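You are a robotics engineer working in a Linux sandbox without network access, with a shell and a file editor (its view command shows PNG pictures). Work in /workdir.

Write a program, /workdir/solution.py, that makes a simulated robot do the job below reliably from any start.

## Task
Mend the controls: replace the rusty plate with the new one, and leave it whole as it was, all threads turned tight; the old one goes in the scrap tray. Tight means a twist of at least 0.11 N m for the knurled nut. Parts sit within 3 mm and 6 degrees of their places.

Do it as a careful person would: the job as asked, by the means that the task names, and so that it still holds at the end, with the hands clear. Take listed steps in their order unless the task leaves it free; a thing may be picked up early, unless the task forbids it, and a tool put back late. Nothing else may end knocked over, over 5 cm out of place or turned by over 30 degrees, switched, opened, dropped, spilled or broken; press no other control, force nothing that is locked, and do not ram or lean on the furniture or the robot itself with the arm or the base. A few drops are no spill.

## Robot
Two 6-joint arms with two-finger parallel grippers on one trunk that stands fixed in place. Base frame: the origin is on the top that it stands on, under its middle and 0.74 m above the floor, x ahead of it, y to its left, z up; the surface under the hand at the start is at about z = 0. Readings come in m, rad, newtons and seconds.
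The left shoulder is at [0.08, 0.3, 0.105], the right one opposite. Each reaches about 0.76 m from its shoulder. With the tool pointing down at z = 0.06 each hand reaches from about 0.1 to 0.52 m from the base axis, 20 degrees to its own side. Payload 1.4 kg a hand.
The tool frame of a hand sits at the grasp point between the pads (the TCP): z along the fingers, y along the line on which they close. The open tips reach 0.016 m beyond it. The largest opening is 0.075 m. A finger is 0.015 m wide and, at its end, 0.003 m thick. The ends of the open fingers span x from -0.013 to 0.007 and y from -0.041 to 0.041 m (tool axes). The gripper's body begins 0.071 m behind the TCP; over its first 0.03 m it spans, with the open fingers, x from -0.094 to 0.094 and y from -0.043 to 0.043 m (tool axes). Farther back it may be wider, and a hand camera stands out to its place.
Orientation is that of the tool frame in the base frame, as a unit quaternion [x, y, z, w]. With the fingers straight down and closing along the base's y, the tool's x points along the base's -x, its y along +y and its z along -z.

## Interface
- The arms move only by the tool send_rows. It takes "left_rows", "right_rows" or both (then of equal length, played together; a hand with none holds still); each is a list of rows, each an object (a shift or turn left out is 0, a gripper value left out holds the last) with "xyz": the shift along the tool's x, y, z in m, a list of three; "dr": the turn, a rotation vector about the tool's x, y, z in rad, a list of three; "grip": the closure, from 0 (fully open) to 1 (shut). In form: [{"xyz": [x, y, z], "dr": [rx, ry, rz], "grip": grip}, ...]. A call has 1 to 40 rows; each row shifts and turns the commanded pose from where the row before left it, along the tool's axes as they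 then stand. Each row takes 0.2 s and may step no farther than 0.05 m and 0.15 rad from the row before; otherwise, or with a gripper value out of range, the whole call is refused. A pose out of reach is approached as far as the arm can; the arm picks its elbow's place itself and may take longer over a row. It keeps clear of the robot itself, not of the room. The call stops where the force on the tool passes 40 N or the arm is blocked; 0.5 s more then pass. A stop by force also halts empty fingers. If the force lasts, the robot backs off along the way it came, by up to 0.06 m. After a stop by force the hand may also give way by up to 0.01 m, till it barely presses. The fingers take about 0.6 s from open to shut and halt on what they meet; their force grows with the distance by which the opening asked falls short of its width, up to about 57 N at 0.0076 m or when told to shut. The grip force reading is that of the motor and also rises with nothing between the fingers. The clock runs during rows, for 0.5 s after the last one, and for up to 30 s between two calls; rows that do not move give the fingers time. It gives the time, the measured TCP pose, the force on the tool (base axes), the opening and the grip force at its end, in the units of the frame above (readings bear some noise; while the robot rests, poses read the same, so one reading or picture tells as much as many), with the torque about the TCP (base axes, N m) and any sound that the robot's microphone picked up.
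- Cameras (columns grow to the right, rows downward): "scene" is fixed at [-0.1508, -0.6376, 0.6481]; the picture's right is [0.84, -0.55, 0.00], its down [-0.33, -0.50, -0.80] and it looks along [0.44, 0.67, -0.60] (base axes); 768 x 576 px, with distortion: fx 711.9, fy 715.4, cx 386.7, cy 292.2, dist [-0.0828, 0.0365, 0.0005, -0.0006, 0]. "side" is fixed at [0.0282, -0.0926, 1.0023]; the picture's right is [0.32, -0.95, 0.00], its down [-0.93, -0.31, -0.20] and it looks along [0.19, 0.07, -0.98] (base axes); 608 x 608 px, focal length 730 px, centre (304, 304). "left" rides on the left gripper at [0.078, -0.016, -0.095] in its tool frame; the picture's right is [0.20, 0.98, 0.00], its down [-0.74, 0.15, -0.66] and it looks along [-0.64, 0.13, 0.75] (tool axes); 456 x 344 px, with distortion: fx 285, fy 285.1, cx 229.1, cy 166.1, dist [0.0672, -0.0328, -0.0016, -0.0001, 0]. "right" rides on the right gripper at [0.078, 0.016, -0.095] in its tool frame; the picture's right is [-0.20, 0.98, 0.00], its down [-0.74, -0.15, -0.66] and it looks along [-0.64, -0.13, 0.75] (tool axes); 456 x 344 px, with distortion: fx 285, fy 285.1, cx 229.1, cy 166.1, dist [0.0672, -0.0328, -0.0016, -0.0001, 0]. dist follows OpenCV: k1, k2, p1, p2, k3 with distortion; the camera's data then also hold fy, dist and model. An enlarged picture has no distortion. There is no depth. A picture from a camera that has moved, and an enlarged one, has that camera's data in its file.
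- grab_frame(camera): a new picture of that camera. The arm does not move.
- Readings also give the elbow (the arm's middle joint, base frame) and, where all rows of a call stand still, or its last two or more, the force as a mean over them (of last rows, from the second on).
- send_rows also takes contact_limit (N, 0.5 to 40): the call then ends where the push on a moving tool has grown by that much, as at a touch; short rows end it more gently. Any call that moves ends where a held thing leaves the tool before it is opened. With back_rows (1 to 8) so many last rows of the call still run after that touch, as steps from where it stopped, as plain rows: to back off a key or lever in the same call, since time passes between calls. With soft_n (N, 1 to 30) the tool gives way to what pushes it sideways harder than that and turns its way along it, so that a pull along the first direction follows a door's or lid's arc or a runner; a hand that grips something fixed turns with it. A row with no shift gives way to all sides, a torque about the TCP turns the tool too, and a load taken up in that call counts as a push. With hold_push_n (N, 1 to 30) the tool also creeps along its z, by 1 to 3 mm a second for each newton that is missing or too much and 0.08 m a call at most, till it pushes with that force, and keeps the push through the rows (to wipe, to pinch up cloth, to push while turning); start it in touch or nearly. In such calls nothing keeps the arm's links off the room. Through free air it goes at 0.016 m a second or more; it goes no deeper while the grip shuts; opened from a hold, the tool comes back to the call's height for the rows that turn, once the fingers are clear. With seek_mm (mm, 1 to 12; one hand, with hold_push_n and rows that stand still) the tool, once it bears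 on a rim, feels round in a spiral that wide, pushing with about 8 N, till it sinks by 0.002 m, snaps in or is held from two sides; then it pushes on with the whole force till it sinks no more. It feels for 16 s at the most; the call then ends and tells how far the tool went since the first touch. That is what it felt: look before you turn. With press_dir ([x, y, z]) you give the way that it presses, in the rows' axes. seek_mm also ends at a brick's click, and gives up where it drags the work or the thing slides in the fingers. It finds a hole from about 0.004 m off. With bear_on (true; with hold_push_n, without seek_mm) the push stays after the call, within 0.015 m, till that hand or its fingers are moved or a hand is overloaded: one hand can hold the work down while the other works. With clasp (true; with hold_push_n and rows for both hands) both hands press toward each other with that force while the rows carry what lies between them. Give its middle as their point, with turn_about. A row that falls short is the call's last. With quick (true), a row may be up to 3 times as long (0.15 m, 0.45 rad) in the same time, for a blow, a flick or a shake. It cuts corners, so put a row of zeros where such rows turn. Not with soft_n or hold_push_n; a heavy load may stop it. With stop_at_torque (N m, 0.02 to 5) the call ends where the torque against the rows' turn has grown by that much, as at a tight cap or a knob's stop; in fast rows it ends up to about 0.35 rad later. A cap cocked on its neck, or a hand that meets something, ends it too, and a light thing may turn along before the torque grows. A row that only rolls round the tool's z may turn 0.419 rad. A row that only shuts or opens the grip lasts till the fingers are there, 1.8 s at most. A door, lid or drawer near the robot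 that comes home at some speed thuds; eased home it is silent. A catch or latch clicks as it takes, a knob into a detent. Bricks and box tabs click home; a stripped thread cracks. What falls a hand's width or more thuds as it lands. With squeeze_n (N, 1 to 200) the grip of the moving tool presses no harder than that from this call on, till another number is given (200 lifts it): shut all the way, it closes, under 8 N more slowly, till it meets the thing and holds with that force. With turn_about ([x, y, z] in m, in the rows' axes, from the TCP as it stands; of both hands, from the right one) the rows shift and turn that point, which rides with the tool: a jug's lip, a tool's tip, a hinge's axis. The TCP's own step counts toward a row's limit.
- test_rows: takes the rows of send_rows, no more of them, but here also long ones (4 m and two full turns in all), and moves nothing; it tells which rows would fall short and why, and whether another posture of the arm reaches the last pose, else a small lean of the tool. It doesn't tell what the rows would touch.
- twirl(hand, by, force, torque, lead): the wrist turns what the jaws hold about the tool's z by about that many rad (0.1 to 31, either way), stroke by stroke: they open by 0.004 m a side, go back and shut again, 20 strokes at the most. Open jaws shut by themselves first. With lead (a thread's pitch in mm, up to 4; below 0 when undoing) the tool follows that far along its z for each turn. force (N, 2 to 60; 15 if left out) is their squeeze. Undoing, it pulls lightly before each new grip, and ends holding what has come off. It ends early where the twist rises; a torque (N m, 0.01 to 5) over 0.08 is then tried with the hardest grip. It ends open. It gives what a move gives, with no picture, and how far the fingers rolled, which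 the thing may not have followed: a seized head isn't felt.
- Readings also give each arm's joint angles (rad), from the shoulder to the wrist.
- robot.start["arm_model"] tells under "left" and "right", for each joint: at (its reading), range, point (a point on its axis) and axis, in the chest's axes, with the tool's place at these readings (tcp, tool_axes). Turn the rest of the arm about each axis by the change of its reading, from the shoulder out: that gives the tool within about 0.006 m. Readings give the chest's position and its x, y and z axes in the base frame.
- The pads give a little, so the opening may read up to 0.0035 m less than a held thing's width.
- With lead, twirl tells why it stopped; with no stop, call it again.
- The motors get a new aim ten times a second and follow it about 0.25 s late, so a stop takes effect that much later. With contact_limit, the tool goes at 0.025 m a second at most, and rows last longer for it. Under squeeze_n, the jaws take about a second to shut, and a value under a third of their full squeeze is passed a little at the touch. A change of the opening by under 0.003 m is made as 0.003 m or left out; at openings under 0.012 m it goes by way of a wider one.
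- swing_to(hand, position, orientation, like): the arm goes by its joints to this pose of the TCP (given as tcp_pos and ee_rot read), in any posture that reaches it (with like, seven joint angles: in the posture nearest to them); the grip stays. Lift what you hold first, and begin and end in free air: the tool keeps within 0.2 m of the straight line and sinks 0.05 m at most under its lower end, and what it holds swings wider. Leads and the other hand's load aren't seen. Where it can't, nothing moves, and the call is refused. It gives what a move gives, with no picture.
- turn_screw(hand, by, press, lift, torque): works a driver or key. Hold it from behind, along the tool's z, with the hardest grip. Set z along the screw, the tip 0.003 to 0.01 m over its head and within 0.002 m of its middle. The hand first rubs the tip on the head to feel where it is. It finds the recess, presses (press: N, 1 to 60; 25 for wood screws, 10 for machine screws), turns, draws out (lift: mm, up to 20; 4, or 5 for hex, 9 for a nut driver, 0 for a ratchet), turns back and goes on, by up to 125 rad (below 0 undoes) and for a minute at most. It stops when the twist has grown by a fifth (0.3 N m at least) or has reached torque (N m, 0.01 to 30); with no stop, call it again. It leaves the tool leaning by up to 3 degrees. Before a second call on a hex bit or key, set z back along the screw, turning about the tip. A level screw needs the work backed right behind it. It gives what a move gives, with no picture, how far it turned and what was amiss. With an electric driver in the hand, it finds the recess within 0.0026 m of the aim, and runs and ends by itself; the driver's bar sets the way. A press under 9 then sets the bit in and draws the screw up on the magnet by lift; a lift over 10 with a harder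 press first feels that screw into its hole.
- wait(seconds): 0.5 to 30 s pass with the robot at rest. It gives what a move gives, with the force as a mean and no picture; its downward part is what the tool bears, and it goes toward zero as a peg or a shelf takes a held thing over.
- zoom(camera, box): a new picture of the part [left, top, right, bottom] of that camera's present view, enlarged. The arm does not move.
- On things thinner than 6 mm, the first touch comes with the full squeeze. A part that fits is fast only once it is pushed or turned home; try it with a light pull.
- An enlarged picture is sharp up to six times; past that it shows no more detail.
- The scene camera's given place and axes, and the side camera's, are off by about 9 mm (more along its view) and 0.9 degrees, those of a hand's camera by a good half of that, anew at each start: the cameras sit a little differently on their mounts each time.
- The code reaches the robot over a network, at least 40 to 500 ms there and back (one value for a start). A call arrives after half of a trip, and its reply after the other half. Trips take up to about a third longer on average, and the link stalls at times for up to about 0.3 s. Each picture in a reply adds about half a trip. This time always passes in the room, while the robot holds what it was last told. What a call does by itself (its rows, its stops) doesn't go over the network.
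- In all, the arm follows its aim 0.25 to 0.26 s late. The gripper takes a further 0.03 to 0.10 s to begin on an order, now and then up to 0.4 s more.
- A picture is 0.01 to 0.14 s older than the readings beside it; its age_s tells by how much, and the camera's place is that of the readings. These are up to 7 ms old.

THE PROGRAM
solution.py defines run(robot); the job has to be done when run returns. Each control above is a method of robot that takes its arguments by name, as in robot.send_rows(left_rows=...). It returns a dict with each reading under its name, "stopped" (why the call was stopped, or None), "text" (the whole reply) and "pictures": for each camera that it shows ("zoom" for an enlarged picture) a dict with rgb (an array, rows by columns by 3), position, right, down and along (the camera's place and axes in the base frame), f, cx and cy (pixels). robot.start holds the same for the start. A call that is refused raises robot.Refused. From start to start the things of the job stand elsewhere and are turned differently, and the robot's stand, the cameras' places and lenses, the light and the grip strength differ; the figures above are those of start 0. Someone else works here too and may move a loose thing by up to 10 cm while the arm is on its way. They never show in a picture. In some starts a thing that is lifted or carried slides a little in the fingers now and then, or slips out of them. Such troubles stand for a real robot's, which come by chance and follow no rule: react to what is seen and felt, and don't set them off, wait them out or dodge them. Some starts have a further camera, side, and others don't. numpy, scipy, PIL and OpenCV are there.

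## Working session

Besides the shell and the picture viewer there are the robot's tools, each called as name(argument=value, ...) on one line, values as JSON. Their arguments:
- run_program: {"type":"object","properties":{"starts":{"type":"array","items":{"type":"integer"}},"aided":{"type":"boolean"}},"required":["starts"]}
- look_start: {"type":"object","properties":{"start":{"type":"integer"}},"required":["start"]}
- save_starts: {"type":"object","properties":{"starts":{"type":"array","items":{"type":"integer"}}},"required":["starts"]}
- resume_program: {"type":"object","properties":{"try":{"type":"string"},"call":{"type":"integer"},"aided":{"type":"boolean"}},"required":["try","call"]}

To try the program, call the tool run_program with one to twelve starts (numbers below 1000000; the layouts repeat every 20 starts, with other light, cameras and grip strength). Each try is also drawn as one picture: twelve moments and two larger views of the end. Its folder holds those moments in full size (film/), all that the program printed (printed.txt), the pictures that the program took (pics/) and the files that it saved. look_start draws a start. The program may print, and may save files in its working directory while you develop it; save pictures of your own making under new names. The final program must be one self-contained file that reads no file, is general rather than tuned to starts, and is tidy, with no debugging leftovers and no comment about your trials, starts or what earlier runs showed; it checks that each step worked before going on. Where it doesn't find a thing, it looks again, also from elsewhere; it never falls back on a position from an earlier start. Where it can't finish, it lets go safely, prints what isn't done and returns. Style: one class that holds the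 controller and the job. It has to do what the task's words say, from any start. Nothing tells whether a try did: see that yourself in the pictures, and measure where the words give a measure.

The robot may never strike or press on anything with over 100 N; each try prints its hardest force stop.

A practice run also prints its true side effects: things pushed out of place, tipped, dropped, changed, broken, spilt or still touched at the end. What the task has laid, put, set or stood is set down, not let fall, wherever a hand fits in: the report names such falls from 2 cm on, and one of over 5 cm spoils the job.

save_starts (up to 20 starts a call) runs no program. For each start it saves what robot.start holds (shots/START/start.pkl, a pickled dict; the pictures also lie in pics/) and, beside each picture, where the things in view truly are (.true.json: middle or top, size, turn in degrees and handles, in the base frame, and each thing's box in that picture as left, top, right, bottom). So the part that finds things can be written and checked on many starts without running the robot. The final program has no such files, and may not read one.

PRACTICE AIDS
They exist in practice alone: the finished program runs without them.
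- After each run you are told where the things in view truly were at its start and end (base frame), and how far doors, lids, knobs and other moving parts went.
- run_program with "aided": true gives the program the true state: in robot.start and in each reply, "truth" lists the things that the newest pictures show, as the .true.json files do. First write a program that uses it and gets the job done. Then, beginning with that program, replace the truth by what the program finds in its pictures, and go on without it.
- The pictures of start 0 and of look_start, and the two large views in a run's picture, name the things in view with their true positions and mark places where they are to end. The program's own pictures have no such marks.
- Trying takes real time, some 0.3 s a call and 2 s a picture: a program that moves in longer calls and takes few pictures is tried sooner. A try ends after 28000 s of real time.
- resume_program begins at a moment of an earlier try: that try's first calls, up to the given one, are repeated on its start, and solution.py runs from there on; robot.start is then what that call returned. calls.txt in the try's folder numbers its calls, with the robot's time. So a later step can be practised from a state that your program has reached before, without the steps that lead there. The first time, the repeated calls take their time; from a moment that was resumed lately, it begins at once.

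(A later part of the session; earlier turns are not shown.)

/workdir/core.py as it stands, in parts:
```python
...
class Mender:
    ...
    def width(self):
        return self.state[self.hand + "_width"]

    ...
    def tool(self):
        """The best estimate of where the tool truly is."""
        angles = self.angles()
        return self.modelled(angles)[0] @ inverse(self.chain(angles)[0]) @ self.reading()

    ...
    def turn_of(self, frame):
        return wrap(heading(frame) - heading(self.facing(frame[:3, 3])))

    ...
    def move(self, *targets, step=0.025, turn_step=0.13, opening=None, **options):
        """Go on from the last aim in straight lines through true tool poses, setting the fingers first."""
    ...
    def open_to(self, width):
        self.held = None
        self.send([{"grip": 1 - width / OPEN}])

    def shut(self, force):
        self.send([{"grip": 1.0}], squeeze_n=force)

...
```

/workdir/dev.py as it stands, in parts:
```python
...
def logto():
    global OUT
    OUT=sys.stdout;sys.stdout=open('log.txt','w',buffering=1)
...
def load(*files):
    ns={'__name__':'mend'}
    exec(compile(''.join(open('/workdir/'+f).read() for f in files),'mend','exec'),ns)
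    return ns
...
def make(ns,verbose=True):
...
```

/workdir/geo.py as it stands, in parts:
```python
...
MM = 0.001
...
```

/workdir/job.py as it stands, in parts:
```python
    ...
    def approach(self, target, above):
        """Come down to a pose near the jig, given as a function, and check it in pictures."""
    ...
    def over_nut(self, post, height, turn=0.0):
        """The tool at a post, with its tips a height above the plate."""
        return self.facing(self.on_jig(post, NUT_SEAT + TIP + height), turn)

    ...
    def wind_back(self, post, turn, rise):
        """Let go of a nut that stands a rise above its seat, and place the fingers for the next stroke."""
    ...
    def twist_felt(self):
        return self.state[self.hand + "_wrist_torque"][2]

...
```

run_program(starts=[7,8], aided=true)

```text
start 7: the program ran to its end; ended at 210 s after 481 calls; force stops 0; side effects: none; picture: runs/024_start7/film.png
truly, at the start (base frame, m): new plate middle [0.306, 0.212, 0.02], turned -72.0 degrees; knurled nut middle [0.282, -0.022, 0.047], turned -90.0 degrees; dome knob middle [0.282, -0.022, 0.062], turned -90.0 degrees; knurled nut middle [0.282, -0.07, 0.047], turned -90.0 degrees; dome knob middle [0.282, -0.07, 0.062], turned -90.0 degrees; knurled nut middle [0.282, -0.118, 0.047], turned -90.0 degrees; dome knob middle [0.282, -0.118, 0.062], turned -90.0 degrees; rusty plate middle [0.282, -0.07, 0.043], turned -90.0 degrees; scrap tray top [0.281, -0.309, 0.004], turned -104.0 degrees; scrap tray middle [0.281, -0.309, 0.014], turned -104.0 degrees; control parts board middle [0.26, 0.197, 0.01], turned -72.0 degrees; control jig middle [0.282, -0.07, 0.032], turned -90.0 degrees; control leaflet middle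 [0.586, -0.031, 0.133], turned -103.0 degrees; yellow patch lead middle [0.403, -0.616, 0.003]; blue patch lead middle [0.321, -0.616, 0.003]; carton middle [0.117, 0.56, 0.011], turned 0.0 degrees
truly, at the end (base frame, m): new plate middle [0.306, 0.212, 0.02], turned -72.0 degrees; knurled nut middle [0.282, -0.022, 0.047], turned -90.0 degrees; dome knob middle [0.282, -0.022, 0.062], turned -90.0 degrees; knurled nut middle [0.282, -0.07, 0.047], turned -154.0 degrees; dome knob middle [0.36, -0.067, 0.009], turned -98.0 degrees; knurled nut middle [0.282, -0.118, 0.047], turned -90.0 degrees; dome knob middle [0.282, -0.118, 0.062], turned -90.0 degrees; rusty plate middle [0.282, -0.07, 0.043], turned -90.0 degrees; scrap tray top [0.281, -0.309, 0.004], turned -104.0 degrees; control jig middle [0.282, -0.07, 0.032], turned -90.0 degrees; control parts board middle [0.26, 0.197, 0.01], turned -72.0 degrees; carton middle [0.247, 0.56, 0.009], turned 0.0 degrees; scrap tray middle [0.281, -0.309, 0.014], turned -104.0 degrees; carton middle [0.117, 0.56, 0.011], turned 0.0 degrees; control leaflet middle [0.586, -0.031, 0.133], turned -103.0 degrees; shipping box right back ear middle [0.261, 0.67, 0.002], turned to 0.0 degrees (shut 90.0, open 0.0)
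truly, parts that move: shipping box right back ear turns from 90 (shut) to 0 (open) degrees: 0 at the start, 0 to 0 on the way, 0 at the end; shipping box right side turns from 90 (shut) to 0 (open) degrees: 0 at the start, 0 to 0 on the way, 0 at the end; shipping box right front ear turns from 90 (shut) to 0 (open) degrees: -0 at the start, -0 to -0 on the way, -0 at the end

start 8: the program ran to its end; ended at 167 s after 543 calls; force stops 0; side effects: none; picture: runs/024_start8/film.png
truly, at the start (base frame, m): new plate middle [0.291, 0.404, 0.02], turned -59.0 degrees; knurled nut middle [0.282, 0.178, 0.047], turned -90.0 degrees; dome knob middle [0.282, 0.178, 0.062], turned -90.0 degrees; knurled nut middle [0.282, 0.13, 0.047], turned -90.0 degrees; dome knob middle [0.282, 0.13, 0.062], turned -90.0 degrees; knurled nut middle [0.282, 0.082, 0.047], turned -90.0 degrees; dome knob middle [0.282, 0.082, 0.062], turned -90.0 degrees; rusty plate middle [0.282, 0.13, 0.043], turned -90.0 degrees; scrap tray top [0.272, -0.128, 0.004], turned -76.0 degrees; yellow patch lead middle [0.403, -0.416, 0.003]; blue patch lead middle [0.321, -0.416, 0.003]; control leaflet middle [0.549, 0.162, 0.133], turned -81.0 degrees; control parts board middle [0.25, 0.38, 0.01], turned -59.0 degrees; control jig middle [0.282, 0.13, 0.032], turned -90.0 degrees; red patch lead middle [0.239, -0.417, 0.003]; yellow plug middle [0.423, -0.5, 0.006], turned 65.0 degrees
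truly, at the end (base frame, m): new plate middle [0.291, 0.404, 0.02], turned -59.0 degrees; knurled nut middle [0.282, 0.178, 0.047], turned -90.0 degrees; dome knob middle [0.282, 0.178, 0.062], turned -90.0 degrees; knurled nut middle [0.282, 0.13, 0.047], turned -162.0 degrees; dome knob middle [0.36, 0.126, 0.009], turned -84.0 degrees; knurled nut middle [0.282, 0.082, 0.047], turned -90.0 degrees; dome knob middle [0.282, 0.082, 0.062], turned -90.0 degrees; rusty plate middle [0.282, 0.13, 0.043], turned -90.0 degrees; scrap tray top [0.272, -0.128, 0.004], turned -76.0 degrees; control jig middle [0.282, 0.13, 0.032], turned -90.0 degrees; red patch lead middle [0.239, -0.417, 0.003]; blue patch lead middle [0.321, -0.416, 0.003]; red plug middle [0.259, -0.5, 0.006], turned 86.0 degrees; red plug middle [0.219, -0.5, 0.006], turned 90.0 degrees; blue plug middle [0.301, -0.5, 0.006], turned 125.0 degrees; blue plug middle [0.341, -0.5, 0.006], turned 87.0 degrees
```

```bash
cd /workdir && grep -h "PROBE" runs/024_start8/log.txt | cut -c1-170; paste <(grep -h "SHUT\|CURVE\|says" runs/024_start7/log.txt|cut -c1-70) <(grep -h "SHUT\|CURVE\|says" runs/024_start8/log.txt | cut -c1-70)
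```

```text
PROBE z 0.016 turn 0 lean 0 r 0.13 reaches True cam r 0.053 left hand would fall short: row 1 (row 1: the arm would meet the robot's body; short by 0.015 m and 0.017 rad;
PROBE z 0.016 turn 0 lean 0.3 r 0.10 reaches True cam r 0.056 left hand would fall short: row 1 (row 1: the arm would meet the robot's body; short by 0.006 m and 0.017 ra
PROBE z 0.016 turn 0.6 lean 0 r 0.08 reaches True cam r 0.067 
PROBE z 0.016 turn 0.6 lean 0.3 r 0.08 reaches True cam r 0.065 
PROBE z 0.016 turn 1.2 lean 0 r 0.09 reaches True cam r 0.122 left hand would fall short: row 1 (row 1: the arm would meet the robot's body; short by 0.007 m and 0.017 ra
PROBE z 0.016 turn 1.2 lean 0.3 r 0.08 reaches True cam r 0.103 left hand would fall short: row 1 (row 1: the arm would meet the robot's body; short by 0.006 m and 0.017 
PROBE z 0.016 turn 1.8 lean 0 r 0.11 reaches True cam r 0.179 left hand would fall short: row 1 (row 1: the arm would meet the robot's body; short by 0.003 m and 0.017 ra
PROBE z 0.016 turn 1.8 lean 0.3 r 0.10 reaches True cam r 0.152 left hand would fall short: row 1 (row 1: the arm would meet the robot's body; short by 0.009 m and 0.052 
PROBE z 0.016 turn -1.2 lean 0 r 0.09 reaches True cam r 0.108 left hand would fall short: row 1 (row 1: the arm would meet the robot's body; short by 0.008 m and 0.052 r
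PROBE z 0.016 turn -1.2 lean 0.3 r 0.09 reaches True cam r 0.102 left hand would fall short: row 1 (row 1: the arm would meet the robot's body; short by 0.007 m and 0.052
PROBE z 0.05 turn 0 lean 0 r 0.12 reaches True cam r 0.043 left hand would fall short: row 1 (row 1: the arm would meet the robot's body; short by 0.011 m and 0.017 rad; 
PROBE z 0.05 turn 0 lean 0.3 r 0.08 reaches True cam r 0.036 left hand would fall short: row 1 (row 1: the arm would meet the robot's body; short by 0.012 m and 0.017 rad
PROBE z 0.05 turn 0.6 lean 0 r 0.08 reaches True cam r 0.067 
PROBE z 0.05 turn 0.6 lean 0.3 r 0.08 reaches True cam r 0.065 
PROBE z 0.05 turn 1.2 lean 0 r 0.09 reaches True cam r 0.122 left hand would fall short: row 1 (row 1: the arm would meet the robot's body; short by 0.009 m and 0.035 rad
PROBE z 0.05 turn 1.2 lean 0.3 r 0.09 reaches True cam r 0.110 left hand would fall short: row 1 (row 1: the arm would meet the robot's body; short by 0.005 m and 0.017 r
PROBE z 0.05 turn 1.8 lean 0 r 0.10 reaches True cam r 0.171 left hand would fall short: row 1 (row 1: the arm would meet the robot's body; short by 0.006 m and 0.035 rad
PROBE z 0.05 turn 1.8 lean 0.3 r 0.10 reaches True cam r 0.152 left hand would fall short: row 1 (row 1: the arm would meet the robot's body; short by 0.007 m and 0.035 r
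PROBE z 0.05 turn -1.2 lean 0 r 0.08 reaches True cam r 0.102 left hand would fall short: row 1 (row 1: the arm would meet the robot's body; short by 0.012 m and 0.07 rad
PROBE z 0.05 turn -1.2 lean 0.3 r 0.08 reaches True cam r 0.093 left hand would fall short: row 1 (row 1: the arm would meet the robot's body; short by 0.004 m and 0.035 
PROBE z 0.1 turn 0 lean 0 r 0.08 reaches True cam r 0.010 
PROBE z 0.1 turn 0 lean 0.3 r 0.08 reaches True cam r 0.035 
PROBE z 0.1 turn 0.6 lean 0 r 0.08 reaches True cam r 0.067 
PROBE z 0.1 turn 0.6 lean 0.3 r 0.08 reaches True cam r 0.064 
PROBE z 0.1 turn 1.2 lean 0 r 0.08 reaches True cam r 0.117 left hand would fall short: row 1 (row 1: the arm would meet the robot's body; short by 0.007 m and 0.017 rad;
PROBE z 0.1 turn 1.2 lean 0.3 r 0.08 reaches True cam r 0.103 
PROBE z 0.1 turn 1.8 lean 0 r 0.08 reaches True cam r 0.155 left hand would fall short: row 1 (row 1: the arm would meet the robot's body; short by 0.012 m and 0.07 rad; 
PROBE z 0.1 turn 1.8 lean 0.3 r 0.09 reaches True cam r 0.143 left hand would fall short: row 1 (row 1: the arm would meet the robot's body; short by 0.008 m and 0.035 ra
PROBE z 0.1 turn -1.2 lean 0 r 0.08 reaches True cam r 0.102 
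PROBE z 0.1 turn -1.2 lean 0.3 r 0.08 reaches True cam r 0.093 
   [32] send_rows says: heard: pop	   [29] send_rows says: heard: pop
SHUT (-90.0, 0.047)	SHUT (-90.0, 0.047)
CURVE cmd 11 tool 12.9 Tz 0.15 w 14.8 grip 50 (-94.0, 0.047)	CURVE cmd 11 tool 12.6 Tz 0.15 w 14.4 grip 59 (-90.0, 0.047)
CURVE cmd 6 tool 7.5 Tz 0.14 w 14.8 grip 51 (-99.0, 0.047)	CURVE cmd 6 tool 7.2 Tz 0.18 w 14.4 grip 59 (-90.0, 0.047)
CURVE cmd -0 tool 2.0 Tz 0.25 w 14.8 grip 50 (-105.0, 0.047)	CURVE cmd -0 tool 1.4 Tz 0.05 w 14.4 grip 59 (-90.0, 0.047)
CURVE cmd -6 tool -3.8 Tz 0.16 w 14.8 grip 50 (-110.0, 0.047)	CURVE cmd -6 tool -3.8 Tz 0.18 w 14.4 grip 59 (-90.0, 0.047)
CURVE cmd -11 tool -9.4 Tz 0.21 w 14.8 grip 50 (-116.0, 0.047)	CURVE cmd -11 tool -9.2 Tz 0.27 w 14.4 grip 59 (-90.0, 0.047)
CURVE cmd -17 tool -14.9 Tz 0.24 w 14.8 grip 50 (-121.0, 0.047)	CURVE cmd -17 tool -14.8 Tz 0.39 w 14.4 grip 59 (-90.0, 0.047)
CURVE cmd -23 tool -20.5 Tz 0.19 w 14.8 grip 50 (-126.0, 0.047)	CURVE cmd -23 tool -20.1 Tz 0.38 w 14.4 grip 59 (-90.0, 0.047)
SHUT (-126.0, 0.047)	SHUT (-90.0, 0.047)
CURVE cmd -77 tool -79.8 Tz -0.15 w 14.8 grip 50 (-124.0, 0.047)	CURVE cmd -77 tool -79.5 Tz -0.23 w 14.4 grip 59 (-90.0, 0.047)
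CURVE cmd -69 tool -71.4 Tz -0.16 w 14.8 grip 50 (-117.0, 0.047)	CURVE cmd -69 tool -71.8 Tz -0.24 w 14.4 grip 59 (-90.0, 0.047)
CURVE cmd -60 tool -62.2 Tz -0.16 w 14.8 grip 50 (-110.0, 0.047)	CURVE cmd -60 tool -62.6 Tz -0.27 w 14.4 grip 59 (-90.0, 0.047)
CURVE cmd -52 tool -53.6 Tz -0.18 w 14.8 grip 50 (-104.0, 0.047)	CURVE cmd -52 tool -53.8 Tz -0.15 w 14.4 grip 59 (-90.0, 0.047)
CURVE cmd -43 tool -44.7 Tz -0.16 w 14.4 grip 50 (-97.0, 0.047)	CURVE cmd -43 tool -44.6 Tz -0.13 w 14.4 grip 59 (-90.0, 0.047)
CURVE cmd -34 tool -35.8 Tz -0.12 w 14.4 grip 50 (-90.0, 0.047)	CURVE cmd -34 tool -35.6 Tz -0.09 w 14.4 grip 59 (-90.0, 0.047)
CURVE cmd -26 tool -27.0 Tz -0.10 w 14.4 grip 50 (-81.0, 0.047)	CURVE cmd -26 tool -26.8 Tz -0.06 w 14.4 grip 60 (-90.0, 0.047)
CURVE cmd -17 tool -18.5 Tz -0.11 w 14.4 grip 50 (-73.0, 0.047)	CURVE cmd -17 tool -17.8 Tz -0.07 w 14.4 grip 60 (-90.0, 0.047)
CURVE cmd -9 tool -9.9 Tz -0.07 w 14.4 grip 50 (-64.0, 0.047)	CURVE cmd -9 tool -9.5 Tz -0.09 w 14.4 grip 59 (-90.0, 0.047)
CURVE cmd -0 tool -1.1 Tz -0.03 w 14.4 grip 50 (-56.0, 0.047)	CURVE cmd -0 tool -0.8 Tz -0.04 w 14.4 grip 59 (-90.0, 0.047)
CURVE cmd 9 tool 7.6 Tz -0.06 w 14.4 grip 50 (-48.0, 0.047)	CURVE cmd 9 tool 7.9 Tz -0.08 w 14.4 grip 59 (-90.0, 0.047)
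CURVE cmd 17 tool 16.0 Tz -0.03 w 14.4 grip 50 (-39.0, 0.047)	CURVE cmd 17 tool 16.5 Tz -0.02 w 14.4 grip 59 (-90.0, 0.047)
CURVE cmd 26 tool 24.8 Tz -0.10 w 14.4 grip 50 (-31.0, 0.047)	CURVE cmd 26 tool 24.9 Tz -0.07 w 14.4 grip 59 (-90.0, 0.047)
CURVE cmd 34 tool 33.2 Tz -0.03 w 14.4 grip 50 (-23.0, 0.047)	CURVE cmd 34 tool 33.9 Tz -0.04 w 14.4 grip 58 (-90.0, 0.047)
CURVE cmd 43 tool 41.5 Tz -0.02 w 14.4 grip 50 (-15.0, 0.047)	CURVE cmd 43 tool 42.7 Tz -0.05 w 14.4 grip 59 (-90.0, 0.047)
CURVE cmd 52 tool 50.6 Tz -0.09 w 14.4 grip 50 (-6.0, 0.047)	CURVE cmd 52 tool 51.3 Tz -0.08 w 14.4 grip 59 (-90.0, 0.047)
CURVE cmd 60 tool 59.4 Tz -0.06 w 14.4 grip 50 (2.0, 0.047)	CURVE cmd 60 tool 59.7 Tz -0.03 w 14.4 grip 59 (-90.0, 0.047)
CURVE cmd 69 tool 67.7 Tz -0.02 w 14.4 grip 50 (11.0, 0.047)	CURVE cmd 69 tool 68.5 Tz -0.08 w 14.4 grip 59 (-90.0, 0.047)
CURVE cmd 77 tool 76.6 Tz -0.01 w 14.4 grip 50 (19.0, 0.047)	CURVE cmd 77 tool 76.9 Tz -0.02 w 14.4 grip 59 (-90.0, 0.047)
CURVE cmd 86 tool 85.1 Tz -0.04 w 14.4 grip 50 (28.0, 0.047)	CURVE cmd 86 tool 85.5 Tz -0.07 w 14.4 grip 59 (-90.0, 0.047)
CURVE cmd 95 tool 93.5 Tz -0.07 w 14.4 grip 50 (36.0, 0.047)	CURVE cmd 95 tool 94.3 Tz -0.04 w 14.4 grip 59 (-90.0, 0.047)
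SHUT (36.0, 0.047)	SHUT (-90.0, 0.047)
CURVE cmd 89 tool 89.2 Tz 0.05 w 14.4 grip 50 (28.0, 0.047)	CURVE cmd 89 tool 89.5 Tz 0.03 w 14.4 grip 59 (-90.0, 0.047)
CURVE cmd 80 tool 81.0 Tz 0.14 w 14.4 grip 50 (20.0, 0.047)	CURVE cmd 80 tool 81.2 Tz 0.06 w 14.4 grip 59 (-90.0, 0.047)
CURVE cmd 72 tool 72.2 Tz 0.09 w 14.4 grip 50 (12.0, 0.047)	CURVE cmd 72 tool 72.7 Tz 0.02 w 14.4 grip 59 (-90.0, 0.047)
CURVE cmd 63 tool 63.6 Tz 0.10 w 14.4 grip 50 (3.0, 0.047)	CURVE cmd 63 tool 64.1 Tz 0.01 w 14.4 grip 59 (-90.0, 0.047)
CURVE cmd 54 tool 55.5 Tz 0.08 w 14.4 grip 50 (-5.0, 0.047)	CURVE cmd 54 tool 55.7 Tz 0.11 w 14.4 grip 59 (-90.0, 0.047)
CURVE cmd 46 tool 46.5 Tz 0.07 w 14.4 grip 50 (-14.0, 0.047)	CURVE cmd 46 tool 47.1 Tz 0.02 w 14.4 grip 59 (-90.0, 0.047)
CURVE cmd 37 tool 37.8 Tz 0.08 w 14.4 grip 50 (-23.0, 0.047)	CURVE cmd 37 tool 38.5 Tz 0.09 w 14.4 grip 60 (-90.0, 0.047)
CURVE cmd 29 tool 29.5 Tz 0.09 w 14.4 grip 50 (-31.0, 0.047)	CURVE cmd 29 tool 29.7 Tz -0.01 w 14.4 grip 59 (-90.0, 0.047)
CURVE cmd 20 tool 21.1 Tz 0.11 w 14.4 grip 50 (-39.0, 0.047)	CURVE cmd 20 tool 21.4 Tz 0.09 w 14.4 grip 59 (-90.0, 0.047)
CURVE cmd 11 tool 12.0 Tz 0.06 w 14.4 grip 50 (-48.0, 0.047)	CURVE cmd 11 tool 12.8 Tz 0.00 w 14.4 grip 59 (-90.0, 0.047)
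CURVE cmd 3 tool 3.2 Tz 0.06 w 14.4 grip 50 (-57.0, 0.047)	CURVE cmd 3 tool 4.4 Tz 0.11 w 14.4 grip 59 (-90.0, 0.047)
CURVE cmd -6 tool -4.9 Tz 0.11 w 14.4 grip 50 (-65.0, 0.047)	CURVE cmd -6 tool -4.3 Tz 0.06 w 14.4 grip 59 (-90.0, 0.047)
CURVE cmd -14 tool -13.9 Tz 0.07 w 14.4 grip 50 (-74.0, 0.047)	CURVE cmd -14 tool -12.9 Tz 0.11 w 14.4 grip 59 (-90.0, 0.047)
CURVE cmd -23 tool -22.2 Tz 0.10 w 14.4 grip 50 (-82.0, 0.047)	CURVE cmd -23 tool -21.3 Tz 0.09 w 14.4 grip 59 (-90.0, 0.047)
CURVE cmd -32 tool -30.9 Tz 0.08 w 14.4 grip 50 (-90.0, 0.047)	CURVE cmd -32 tool -29.9 Tz 0.07 w 14.4 grip 59 (-90.0, 0.047)
CURVE cmd -40 tool -39.4 Tz 0.05 w 14.4 grip 50 (-99.0, 0.047)	CURVE cmd -40 tool -38.6 Tz 0.10 w 14.4 grip 59 (-90.0, 0.047)
CURVE cmd -49 tool -47.4 Tz 0.12 w 14.4 grip 50 (-107.0, 0.047)	CURVE cmd -49 tool -46.8 Tz 0.12 w 14.4 grip 59 (-90.0, 0.047)
CURVE cmd -57 tool -55.9 Tz 0.17 w 14.4 grip 50 (-115.0, 0.047)	CURVE cmd -57 tool -55.0 Tz 0.17 w 14.4 grip 59 (-90.0, 0.047)
CURVE cmd -66 tool -64.5 Tz 0.19 w 14.4 grip 50 (-122.0, 0.047)	CURVE cmd -66 tool -63.6 Tz 0.22 w 14.4 grip 59 (-90.0, 0.047)
CURVE cmd -74 tool -72.9 Tz 0.35 w 14.4 grip 50 (-129.0, 0.047)	CURVE cmd -74 tool -71.8 Tz 0.19 w 14.4 grip 59 (-90.0, 0.047)
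CURVE cmd -83 tool -81.5 Tz 0.32 w 14.4 grip 50 (-137.0, 0.047)	CURVE cmd -83 tool -80.2 Tz 0.29 w 14.4 grip 59 (-90.0, 0.047)
CURVE cmd -92 tool -90.2 Tz 0.25 w 14.4 grip 50 (-145.0, 0.047)	CURVE cmd -92 tool -88.2 Tz 0.29 w 14.4 grip 59 (-90.0, 0.047)
CURVE cmd -100 tool -98.4 Tz 0.32 w 14.4 grip 50 (-153.0, 0.047)	CURVE cmd -100 tool -96.8 Tz 0.37 w 14.4 grip 59 (-90.0, 0.047)
SHUT (-153.0, 0.047)	SHUT (-90.0, 0.047)
CURVE cmd 11 tool 14.6 Tz 0.34 w 14.8 grip 50 (-153.0, 0.047)	CURVE cmd 11 tool 15.0 Tz 0.46 w 14.7 grip 59 (-90.0, 0.047)
CURVE cmd 6 tool 8.4 Tz 0.24 w 14.8 grip 50 (-153.0, 0.047)	CURVE cmd 6 tool 8.9 Tz 0.28 w 14.7 grip 59 (-90.0, 0.047)
CURVE cmd -0 tool 2.3 Tz 0.17 w 14.4 grip 50 (-153.0, 0.047)	CURVE cmd -0 tool 3.3 Tz 0.30 w 14.7 grip 59 (-90.0, 0.047)
CURVE cmd -6 tool -3.0 Tz 0.28 w 14.4 grip 50 (-153.0, 0.047)	CURVE cmd -6 tool -2.3 Tz 0.35 w 14.7 grip 59 (-90.0, 0.047)
CURVE cmd -11 tool -7.6 Tz 0.27 w 14.4 grip 50 (-153.0, 0.047)	CURVE cmd -11 tool -7.8 Tz 0.32 w 14.7 grip 59 (-90.0, 0.047)
CURVE cmd -17 tool -13.9 Tz 0.36 w 14.8 grip 50 (-153.0, 0.047)	CURVE cmd -17 tool -13.9 Tz 0.26 w 14.7 grip 59 (-90.0, 0.047)
CURVE cmd -23 tool -20.3 Tz 0.28 w 14.8 grip 50 (-154.0, 0.047)	CURVE cmd -23 tool -20.5 Tz 0.23 w 14.4 grip 59 (-90.0, 0.047)
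```

```bash
cd /workdir && grep "CHECKPOINT fit_\|tightened" runs/023_start12/printed.txt | cut -c1-150; grep -B6 "tightened" runs/023_start12/printed.txt | cut -c1-150 | head -24
cat > solution.py <<'E'
import sys; sys.path.insert(0,'/workdir')
import dev
ns=dev.load('geo.py','core.py','job.py');globals().update({k:v for k,v in ns.items() if not k.startswith('__')})
def run(robot):
    dev.logto()
    m=dev.make(ns)(robot,'023_start12/ck_fit_knob_2.pkl')
    for p,ty in ((1,-0.02),(0,0.028)):
        m.open_to(0.03)
        m.approach(lambda: m.over_nut(p, 3 * MM), 25 * MM)
        def nut():
            m.robot.grab_frame(camera=m.hand)
            for t in m.robot.truth:
                if t['name']=='knurled nut' and abs(t['centre'][1]-ty)<0.01 : return t['yaw'],t['centre'][2],t['tilt']
        def steps(start,end,d,force):
            h=m.wind_back(p,start,2*MM);m.shut(force);print('SHUT',nut())
            for a in np.arange(start+d,end,d):
                m.move(m.over_nut(p,h,a),turn_step=0.06)
                print('CURVE cmd %.0f tool %.1f Tz %.2f w %.1f grip %.0f'%(np.degrees(a),np.degrees(m.turn_of(m.tool())),m.twist_felt(),m.width()*1e3,m.state[m.hand+'_grip_force']),nut())
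        if p==1: steps(-1.0,1.2,0.12,200);steps(1.7,-1.8,-0.12,45);steps(0.6,-0.8,-0.12,200)
        else: steps(0.6,-0.8,-0.12,45);steps(0.6,-0.8,-0.12,200);steps(-1.5,1.5,0.12,200)
    m.open_to(0.03)
E
```

```text
CHECKPOINT fit_plate call 251 t 507.1 real 398
CHECKPOINT fit_nut_0 call 287 t 553.1 real 427
[339] tightened over 0.065 L t 676 tcp [ 0.5 47.  60.6] lean [-0.4 -0.7] yaw -74.4 F [2.7, -5.9, 2.6] Tz 0.24 w 14.9 39.5
CHECKPOINT fit_nut_1 call 343 t 679.2 real 526
[397] tightened over 0.07500000000000001 R t 811 tcp [ 0.2  0.9 61. ] lean [0.3 0.1] yaw 44.8 F [3.3, 5.4, 3.9] Tz 0.22 w 14.9 40.0
CHECKPOINT fit_nut_2 call 401 t 813.6 real 626
[464] tightened over 0.07 R t 970 tcp [ -1.  -48.1  60.7] lean [-0.1  0. ] yaw 40.2 F [1.9, 1.1, 0.9] Tz 0.3 w 14.6 40.9
CHECKPOINT fit_knob_2 call 468 t 972.9 real 773
CHECKPOINT fit_knob_1 call 501 t 1017.3 real 815
CHECKPOINT fit_knob_0 call 527 t 1047.1 real 842
[330] rolled L t 652 tcp [-0.7 45.7 61.7] lean [-0.5 -0.6] yaw -166.8 F [2.0, -5.1, 1.5] Tz 0.07 w 14.8 37.4
[331] settled L t 656 tcp [ 1.  47.5 60.8] lean [-0.1  0. ] yaw 50.1 F [3.2, -5.1, 0.6] Tz -0.04 w 25.8 0.0
[332] rolled L t 660 tcp [-0.9 45.8 61.3] lean [-0.4 -0.4] yaw -166.8 F [-0.4, 0.8, 0.0] Tz 0.03 w 14.6 35.7
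[335] settled L t 666 tcp [ 0.3 48.9 61.3] lean [ 0.2 -0.1] yaw 49.9 F [-3.1, 3.3, -0.5] Tz 0.01 w 25.6 0.0
[336] rolled L t 670 tcp [ 2.3 46.3 61.9] lean [ 0.6 -0.6] yaw -166.4 F [3.2, -5.7, 1.5] Tz 0.19 w 14.9 35.3
[338] settled L t 674 tcp [ 0.3 48.7 60.4] lean [0.1 0.1] yaw -41.9 F [-3.7, 4.3, -2.0] Tz -0.02 w 25.9 0.1
[339] tightened over 0.065 L t 676 tcp [ 0.5 47.  60.6] lean [-0.4 -0.7] yaw -74.4 F [2.7, -5.9, 2.6] Tz 0.24 w 14.9 39.5
--
[390] rolled R t 788 tcp [ 0.6  1.3 60.9] lean [ 0.3 -0. ] yaw -49.0 F [3.9, 6.5, 0.8] Tz 0.08 w 14.9 34.3
[391] settled R t 792 tcp [-0.   1.5 60.6] lean [ 0.2 -0.1] yaw 168.3 F [0.0, -1.8, 0.3] Tz -0.07 w 25.9 0.1
[392] rolled R t 796 tcp [ 0.1  1.6 60.7] lean [ 0.3 -0. ] yaw -48.1 F [3.0, 3.7, 1.3] Tz 0.05 w 14.6 34.2
[393] settled R t 800 tcp [-0.7  1.2 60.5] lean [0. 0.] yaw 168.7 F [2.7, 3.7, 0.6] Tz 0.03 w 25.7 0.0
[394] rolled R t 804 tcp [-0.8  2.8 60.5] lean [0.4 0.5] yaw -47.1 F [2.4, 3.4, 3.9] Tz 0.19 w 14.9 36.0
[396] settled R t 808 tcp [-0.4  0.2 61. ] lean [0.2 0.1] yaw 76.7 F [-1.7, -5.3, -0.9] Tz -0.07 w 25.9 0.0
[397] tightened over 0.07500000000000001 R t 811 tcp [ 0.2  0.9 61. ] lean [0.3 0.1] yaw 44.8 F [3.3, 5.4, 3.9] Tz 0.22 w 14.9 40.0
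--
[456] rolled R t 946 tcp [ -0.1 -46.7  60.6] lean [ 0.2 -0.2] yaw -53.3 F [-3.0, -0.4, -0.4] Tz 0.07 w 14.6 37.5
[458] settled R t 951 tcp [ -0.2 -47.8  60.4] lean [0. 0.] yaw 163.6 F [0.4, 0.7, 0.5] Tz -0.01 w 25.7 0.1
[459] rolled R t 955 tcp [ -0.1 -46.7  60.4] lean [ 0.4 -0.1] yaw -53.5 F [-2.5, -0.9, 0.2] Tz 0.06 w 14.9 37.6
[460] settled R t 959 tcp [  0.6 -48.3  60.6] lean [ 0.2 -0.1] yaw 162.9 F [1.4, 4.0, 2.3] Tz -0.08 w 25.8 0.0
[461] rolled R t 963 tcp [ -1.4 -45.4  60.6] lean [0.5 0.1] yaw -52.5 F [-0.5, -1.8, 3.8] Tz 0.31 w 14.8 34.2
[463] settled R t 967 tcp [ -0.5 -48.   60.8] lean [0.2 0.2] yaw 71.6 F [0.0, -0.1, 1.0] Tz -0.02 w 25.8 0.1
[464] tightened over 0.07 R t 970 tcp [ -1.  -48.1  60.7] lean [-0.1  0. ] yaw 40.2 F [1.9, 1.1, 0.9] Tz 0.3 w 14.6 40.9
```

resume_program(try="023_start12", call=468, aided=true)

```text
start 12: the program ran to its end; ended at 1213 s after 249 calls; force stops 0; side effects: none; picture: runs/025_start12/film.png
truly, at the start (base frame, m): new plate middle [0.284, 0.22, 0.02], turned -102.0 degrees; knurled nut middle [0.232, 0.028, 0.047], turned -90.0 degrees; dome knob middle [0.232, 0.028, 0.062], turned -90.0 degrees; knurled nut middle [0.232, -0.02, 0.047], turned -90.0 degrees; dome knob middle [0.232, -0.02, 0.062], turned -90.0 degrees; dome knob middle [0.232, -0.068, 0.062], turned -90.0 degrees; rusty plate middle [0.232, -0.02, 0.043], turned -90.0 degrees; scrap tray top [0.276, -0.256, 0.004], turned -110.0 degrees; scrap tray middle [0.276, -0.256, 0.014], turned -110.0 degrees; control parts board middle [0.237, 0.23, 0.01], turned -102.0 degrees; control leaflet middle [0.523, -0.028, 0.133], turned -88.0 degrees; yellow patch lead middle [0.353, -0.566, 0.003]; blue patch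 lead middle [0.271, -0.566, 0.003]; control jig middle [0.232, -0.02, 0.032], turned -90.0 degrees; red patch lead middle [0.189, -0.567, 0.003]; carton middle [0.197, 0.61, 0.009], turned 0.0 degrees
truly, at the end (base frame, m): new plate middle [0.232, -0.02, 0.043], turned -91.0 degrees; knurled nut middle [0.232, 0.028, 0.047], turned -67.0 degrees; dome knob middle [0.311, 0.025, 0.009], turned -80.0 degrees; knurled nut middle [0.232, -0.02, 0.047], turned -73.0 degrees; dome knob middle [0.313, -0.017, 0.009], turned -99.0 degrees; knurled nut middle [0.232, -0.068, 0.047], turned -28.0 degrees; dome knob middle [0.309, -0.066, 0.009], turned -100.0 degrees; rusty plate middle [0.278, -0.256, 0.005], turned -111.0 degrees; scrap tray top [0.283, -0.26, 0.004], turned -110.0 degrees; control jig middle [0.232, -0.02, 0.032], turned -90.0 degrees; control parts board middle [0.237, 0.23, 0.01], turned -102.0 degrees; carton middle [0.197, 0.61, 0.009], turned 0.0 degrees; control leaflet middle [0.523, -0.028, 0.133], turned -88.0 degrees; scrap tray middle [0.283, -0.26, 0.014], turned -110.0 degrees; carton middle [0.067, 0.61, 0.011], turned 0.0 degrees; shipping box right back ear middle [0.211, 0.72, 0.002], turned to 0.0 degrees (shut 90.0, open 0.0)
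truly, parts that move: shipping box right back ear turns from 90 (shut) to 0 (open) degrees: 0 at the start, 0 to 0 on the way, 0 at the end; shipping box right lid wing turns from 90 (shut) to 0 (open) degrees: 0 at the start, 0 to 0 on the way, 0 at the end
```

```bash
cd /workdir && grep -h "SHUT\|CURVE\|says\|Error" runs/025_start12/log.txt| sed 's/CURVE //; s/cmd [-0-9]* //; s/0.047, //; s/grip //' | cut -c1-60 | pr -3 -t -w 150 -l 200
```

```text
SHUT (-14.0, 0)					  tool -24.1 Tz 0.18 w 14.5 41 (-8.0, 0)	    tool 30.4 Tz 0.25 w 14.4 57 (-72.0, 0)
tool -52.8 Tz -0.12 w 14.4 56 (-9.0, 0)		  tool -30.5 Tz 0.25 w 14.6 42 (-12.0, 0)	    tool 24.6 Tz 0.39 w 14.5 57 (-72.0, 0)
tool -45.8 Tz -0.10 w 14.4 57 (-2.0, 0)		  tool -37.8 Tz 0.34 w 14.6 42 (-14.0, 0)	    tool 17.2 Tz 0.34 w 14.6 58 (-72.0, 0)
tool -38.4 Tz -0.06 w 14.4 57 (5.0, 0)		  tool -44.8 Tz 0.21 w 14.8 43 (-15.0, 0)	    tool 9.3 Tz 0.29 w 14.6 57 (-72.0, 0)
tool -31.3 Tz -0.12 w 14.4 57 (12.0, 0)		  tool -52.3 Tz 0.13 w 14.6 42 (-15.0, 0)	    tool 2.6 Tz 0.18 w 14.5 57 (-72.0, 0)
tool -24.6 Tz -0.12 w 14.4 56 (19.0, 0)		  tool -59.0 Tz 0.19 w 14.5 41 (-15.0, 0)	    tool -3.4 Tz 0.35 w 14.5 57 (-72.0, 0)
tool -18.0 Tz -0.07 w 14.4 57 (25.0, 0)		  tool -65.4 Tz 0.29 w 14.6 42 (-15.0, 0)	    tool -9.9 Tz 0.42 w 14.6 57 (-72.0, 0)
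tool -11.0 Tz -0.09 w 14.4 57 (32.0, 0)		  tool -72.6 Tz 0.29 w 14.8 43 (-16.0, 0)	    tool -17.9 Tz 0.29 w 14.6 57 (-72.0, 0)
tool -3.8 Tz -0.08 w 14.4 57 (39.0, 0)		  tool -80.0 Tz 0.14 w 14.8 43 (-16.0, 0)	    tool -25.5 Tz 0.19 w 14.5 57 (-72.0, 0)
tool 3.1 Tz -0.07 w 14.4 57 (46.0, 0)		  tool -86.9 Tz 0.15 w 14.6 42 (-16.0, 0)	    tool -31.6 Tz 0.36 w 14.4 57 (-72.0, 0)
tool 10.1 Tz -0.04 w 14.4 57 (53.0, 0)		  tool -93.5 Tz 0.24 w 14.6 42 (-16.0, 0)	    tool -37.8 Tz 0.34 w 14.6 57 (-73.0, 0)
tool 16.7 Tz -0.06 w 14.4 57 (60.0, 0)		  tool -100.3 Tz 0.33 w 14.6 43 (-17.0, 0)	    SHUT (-73.0, 0)
tool 24.1 Tz -0.06 w 14.4 57 (67.0, 0)		  SHUT (-17.0, 0)				    tool -82.1 Tz -0.47 w 14.6 57 (-72.0, 0)
tool 30.4 Tz -0.09 w 14.4 56 (74.0, 0)		  tool 30.0 Tz 0.20 w 14.4 57 (-17.0, 0)	    tool -75.4 Tz -0.29 w 14.6 57 (-72.0, 0)
tool 37.3 Tz -0.08 w 14.4 57 (81.0, 0)		  tool 23.1 Tz 0.24 w 14.4 57 (-21.0, 0)	    tool -67.4 Tz -0.22 w 14.6 57 (-72.0, 0)
tool 44.2 Tz -0.12 w 14.4 57 (87.0, 0)		  tool 15.5 Tz 0.26 w 14.4 57 (-28.0, 0)	    tool -60.9 Tz -0.23 w 14.4 57 (-72.0, 0)
tool 51.4 Tz -0.05 w 14.4 57 (95.0, 0)		  tool 9.1 Tz 0.19 w 14.4 56 (-35.0, 0)		    tool -55.1 Tz -0.49 w 14.5 57 (-72.0, 0)
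tool 58.3 Tz -0.10 w 14.4 57 (102.0, 0)		  tool 2.3 Tz 0.17 w 14.4 57 (-41.0, 0)		    tool -47.8 Tz -0.33 w 14.6 57 (-71.0, 0)
tool 65.2 Tz -0.11 w 14.4 57 (108.0, 0)		  tool -4.2 Tz 0.25 w 14.4 57 (-48.0, 0)	    tool -40.5 Tz -0.21 w 14.6 57 (-71.0, 0)
SHUT (109.0, 0)					  tool -11.0 Tz 0.31 w 14.5 57 (-54.0, 0)	    tool -33.0 Tz -0.25 w 14.5 57 (-71.0, 0)
tool 91.2 Tz 0.09 w 14.6 41 (103.0, 0)		  tool -17.9 Tz 0.29 w 14.5 56 (-61.0, 0)	    tool -27.1 Tz -0.35 w 14.4 57 (-71.0, 0)
tool 84.0 Tz 0.06 w 14.6 42 (96.0, 0)		  tool -24.6 Tz 0.32 w 14.5 57 (-67.0, 0)	    tool -20.9 Tz -0.50 w 14.6 57 (-71.0, 0)
tool 77.4 Tz 0.13 w 14.5 42 (89.0, 0)		  tool -30.7 Tz 0.37 w 14.5 57 (-72.0, 0)	    tool -13.2 Tz -0.21 w 14.6 57 (-70.0, 0)
tool 71.0 Tz 0.06 w 14.6 42 (83.0, 0)		  tool -38.1 Tz 0.36 w 14.6 57 (-73.0, 0)	    tool -5.6 Tz -0.18 w 14.6 57 (-70.0, 0)
tool 63.8 Tz 0.04 w 14.5 42 (76.0, 0)		  SHUT (-13.0, 0)				    tool 1.1 Tz -0.26 w 14.4 57 (-70.0, 0)
tool 56.8 Tz 0.08 w 14.5 41 (69.0, 0)		  tool 29.3 Tz 0.19 w 14.5 41 (-13.0, 0)	    tool 6.9 Tz -0.44 w 14.5 57 (-70.0, 0)
tool 50.0 Tz 0.07 w 14.5 41 (63.0, 0)		  tool 22.7 Tz 0.11 w 14.6 42 (-15.0, 0)	    tool 13.8 Tz -0.35 w 14.6 56 (-69.0, 0)
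tool 43.3 Tz 0.05 w 14.5 41 (56.0, 0)		  tool 15.6 Tz 0.13 w 14.6 42 (-21.0, 0)	    tool 21.5 Tz -0.21 w 14.6 58 (-69.0, 0)
tool 36.3 Tz 0.11 w 14.5 41 (49.0, 0)		  tool 8.3 Tz 0.18 w 14.6 42 (-26.0, 0)		    tool 28.7 Tz -0.18 w 14.5 57 (-69.0, 0)
tool 29.7 Tz 0.04 w 14.5 42 (43.0, 0)		  tool 1.2 Tz 0.20 w 14.6 42 (-33.0, 0)		    tool 34.5 Tz -0.33 w 14.4 57 (-69.0, 0)
tool 22.9 Tz 0.08 w 14.5 42 (36.0, 0)		  tool -5.4 Tz 0.11 w 14.6 42 (-40.0, 0)	    tool 40.8 Tz -0.34 w 14.6 57 (-69.0, 0)
tool 16.1 Tz 0.09 w 14.5 42 (29.0, 0)		  tool -12.0 Tz 0.16 w 14.6 42 (-46.0, 0)	    tool 48.7 Tz -0.30 w 14.6 57 (-68.0, 0)
tool 9.2 Tz 0.12 w 14.5 41 (22.0, 0)		  tool -19.3 Tz 0.17 w 14.6 42 (-53.0, 0)	    tool 56.3 Tz -0.13 w 14.6 57 (-68.0, 0)
tool 2.5 Tz 0.09 w 14.5 41 (16.0, 0)		  tool -25.8 Tz 0.22 w 14.6 42 (-59.0, 0)	    tool 63.3 Tz -0.21 w 14.4 57 (-68.0, 0)
tool -4.2 Tz 0.14 w 14.5 42 (9.0, 0)		  tool -32.3 Tz 0.20 w 14.6 43 (-65.0, 0)	    tool 69.1 Tz -0.42 w 14.5 57 (-68.0, 0)
tool -11.0 Tz 0.18 w 14.5 41 (3.0, 0)		  tool -39.1 Tz 0.25 w 14.6 42 (-72.0, 0)	    tool 76.4 Tz -0.36 w 14.6 58 (-68.0, 0)
tool -17.5 Tz 0.20 w 14.5 42 (-3.0, 0)		  SHUT (-72.0, 0)
```

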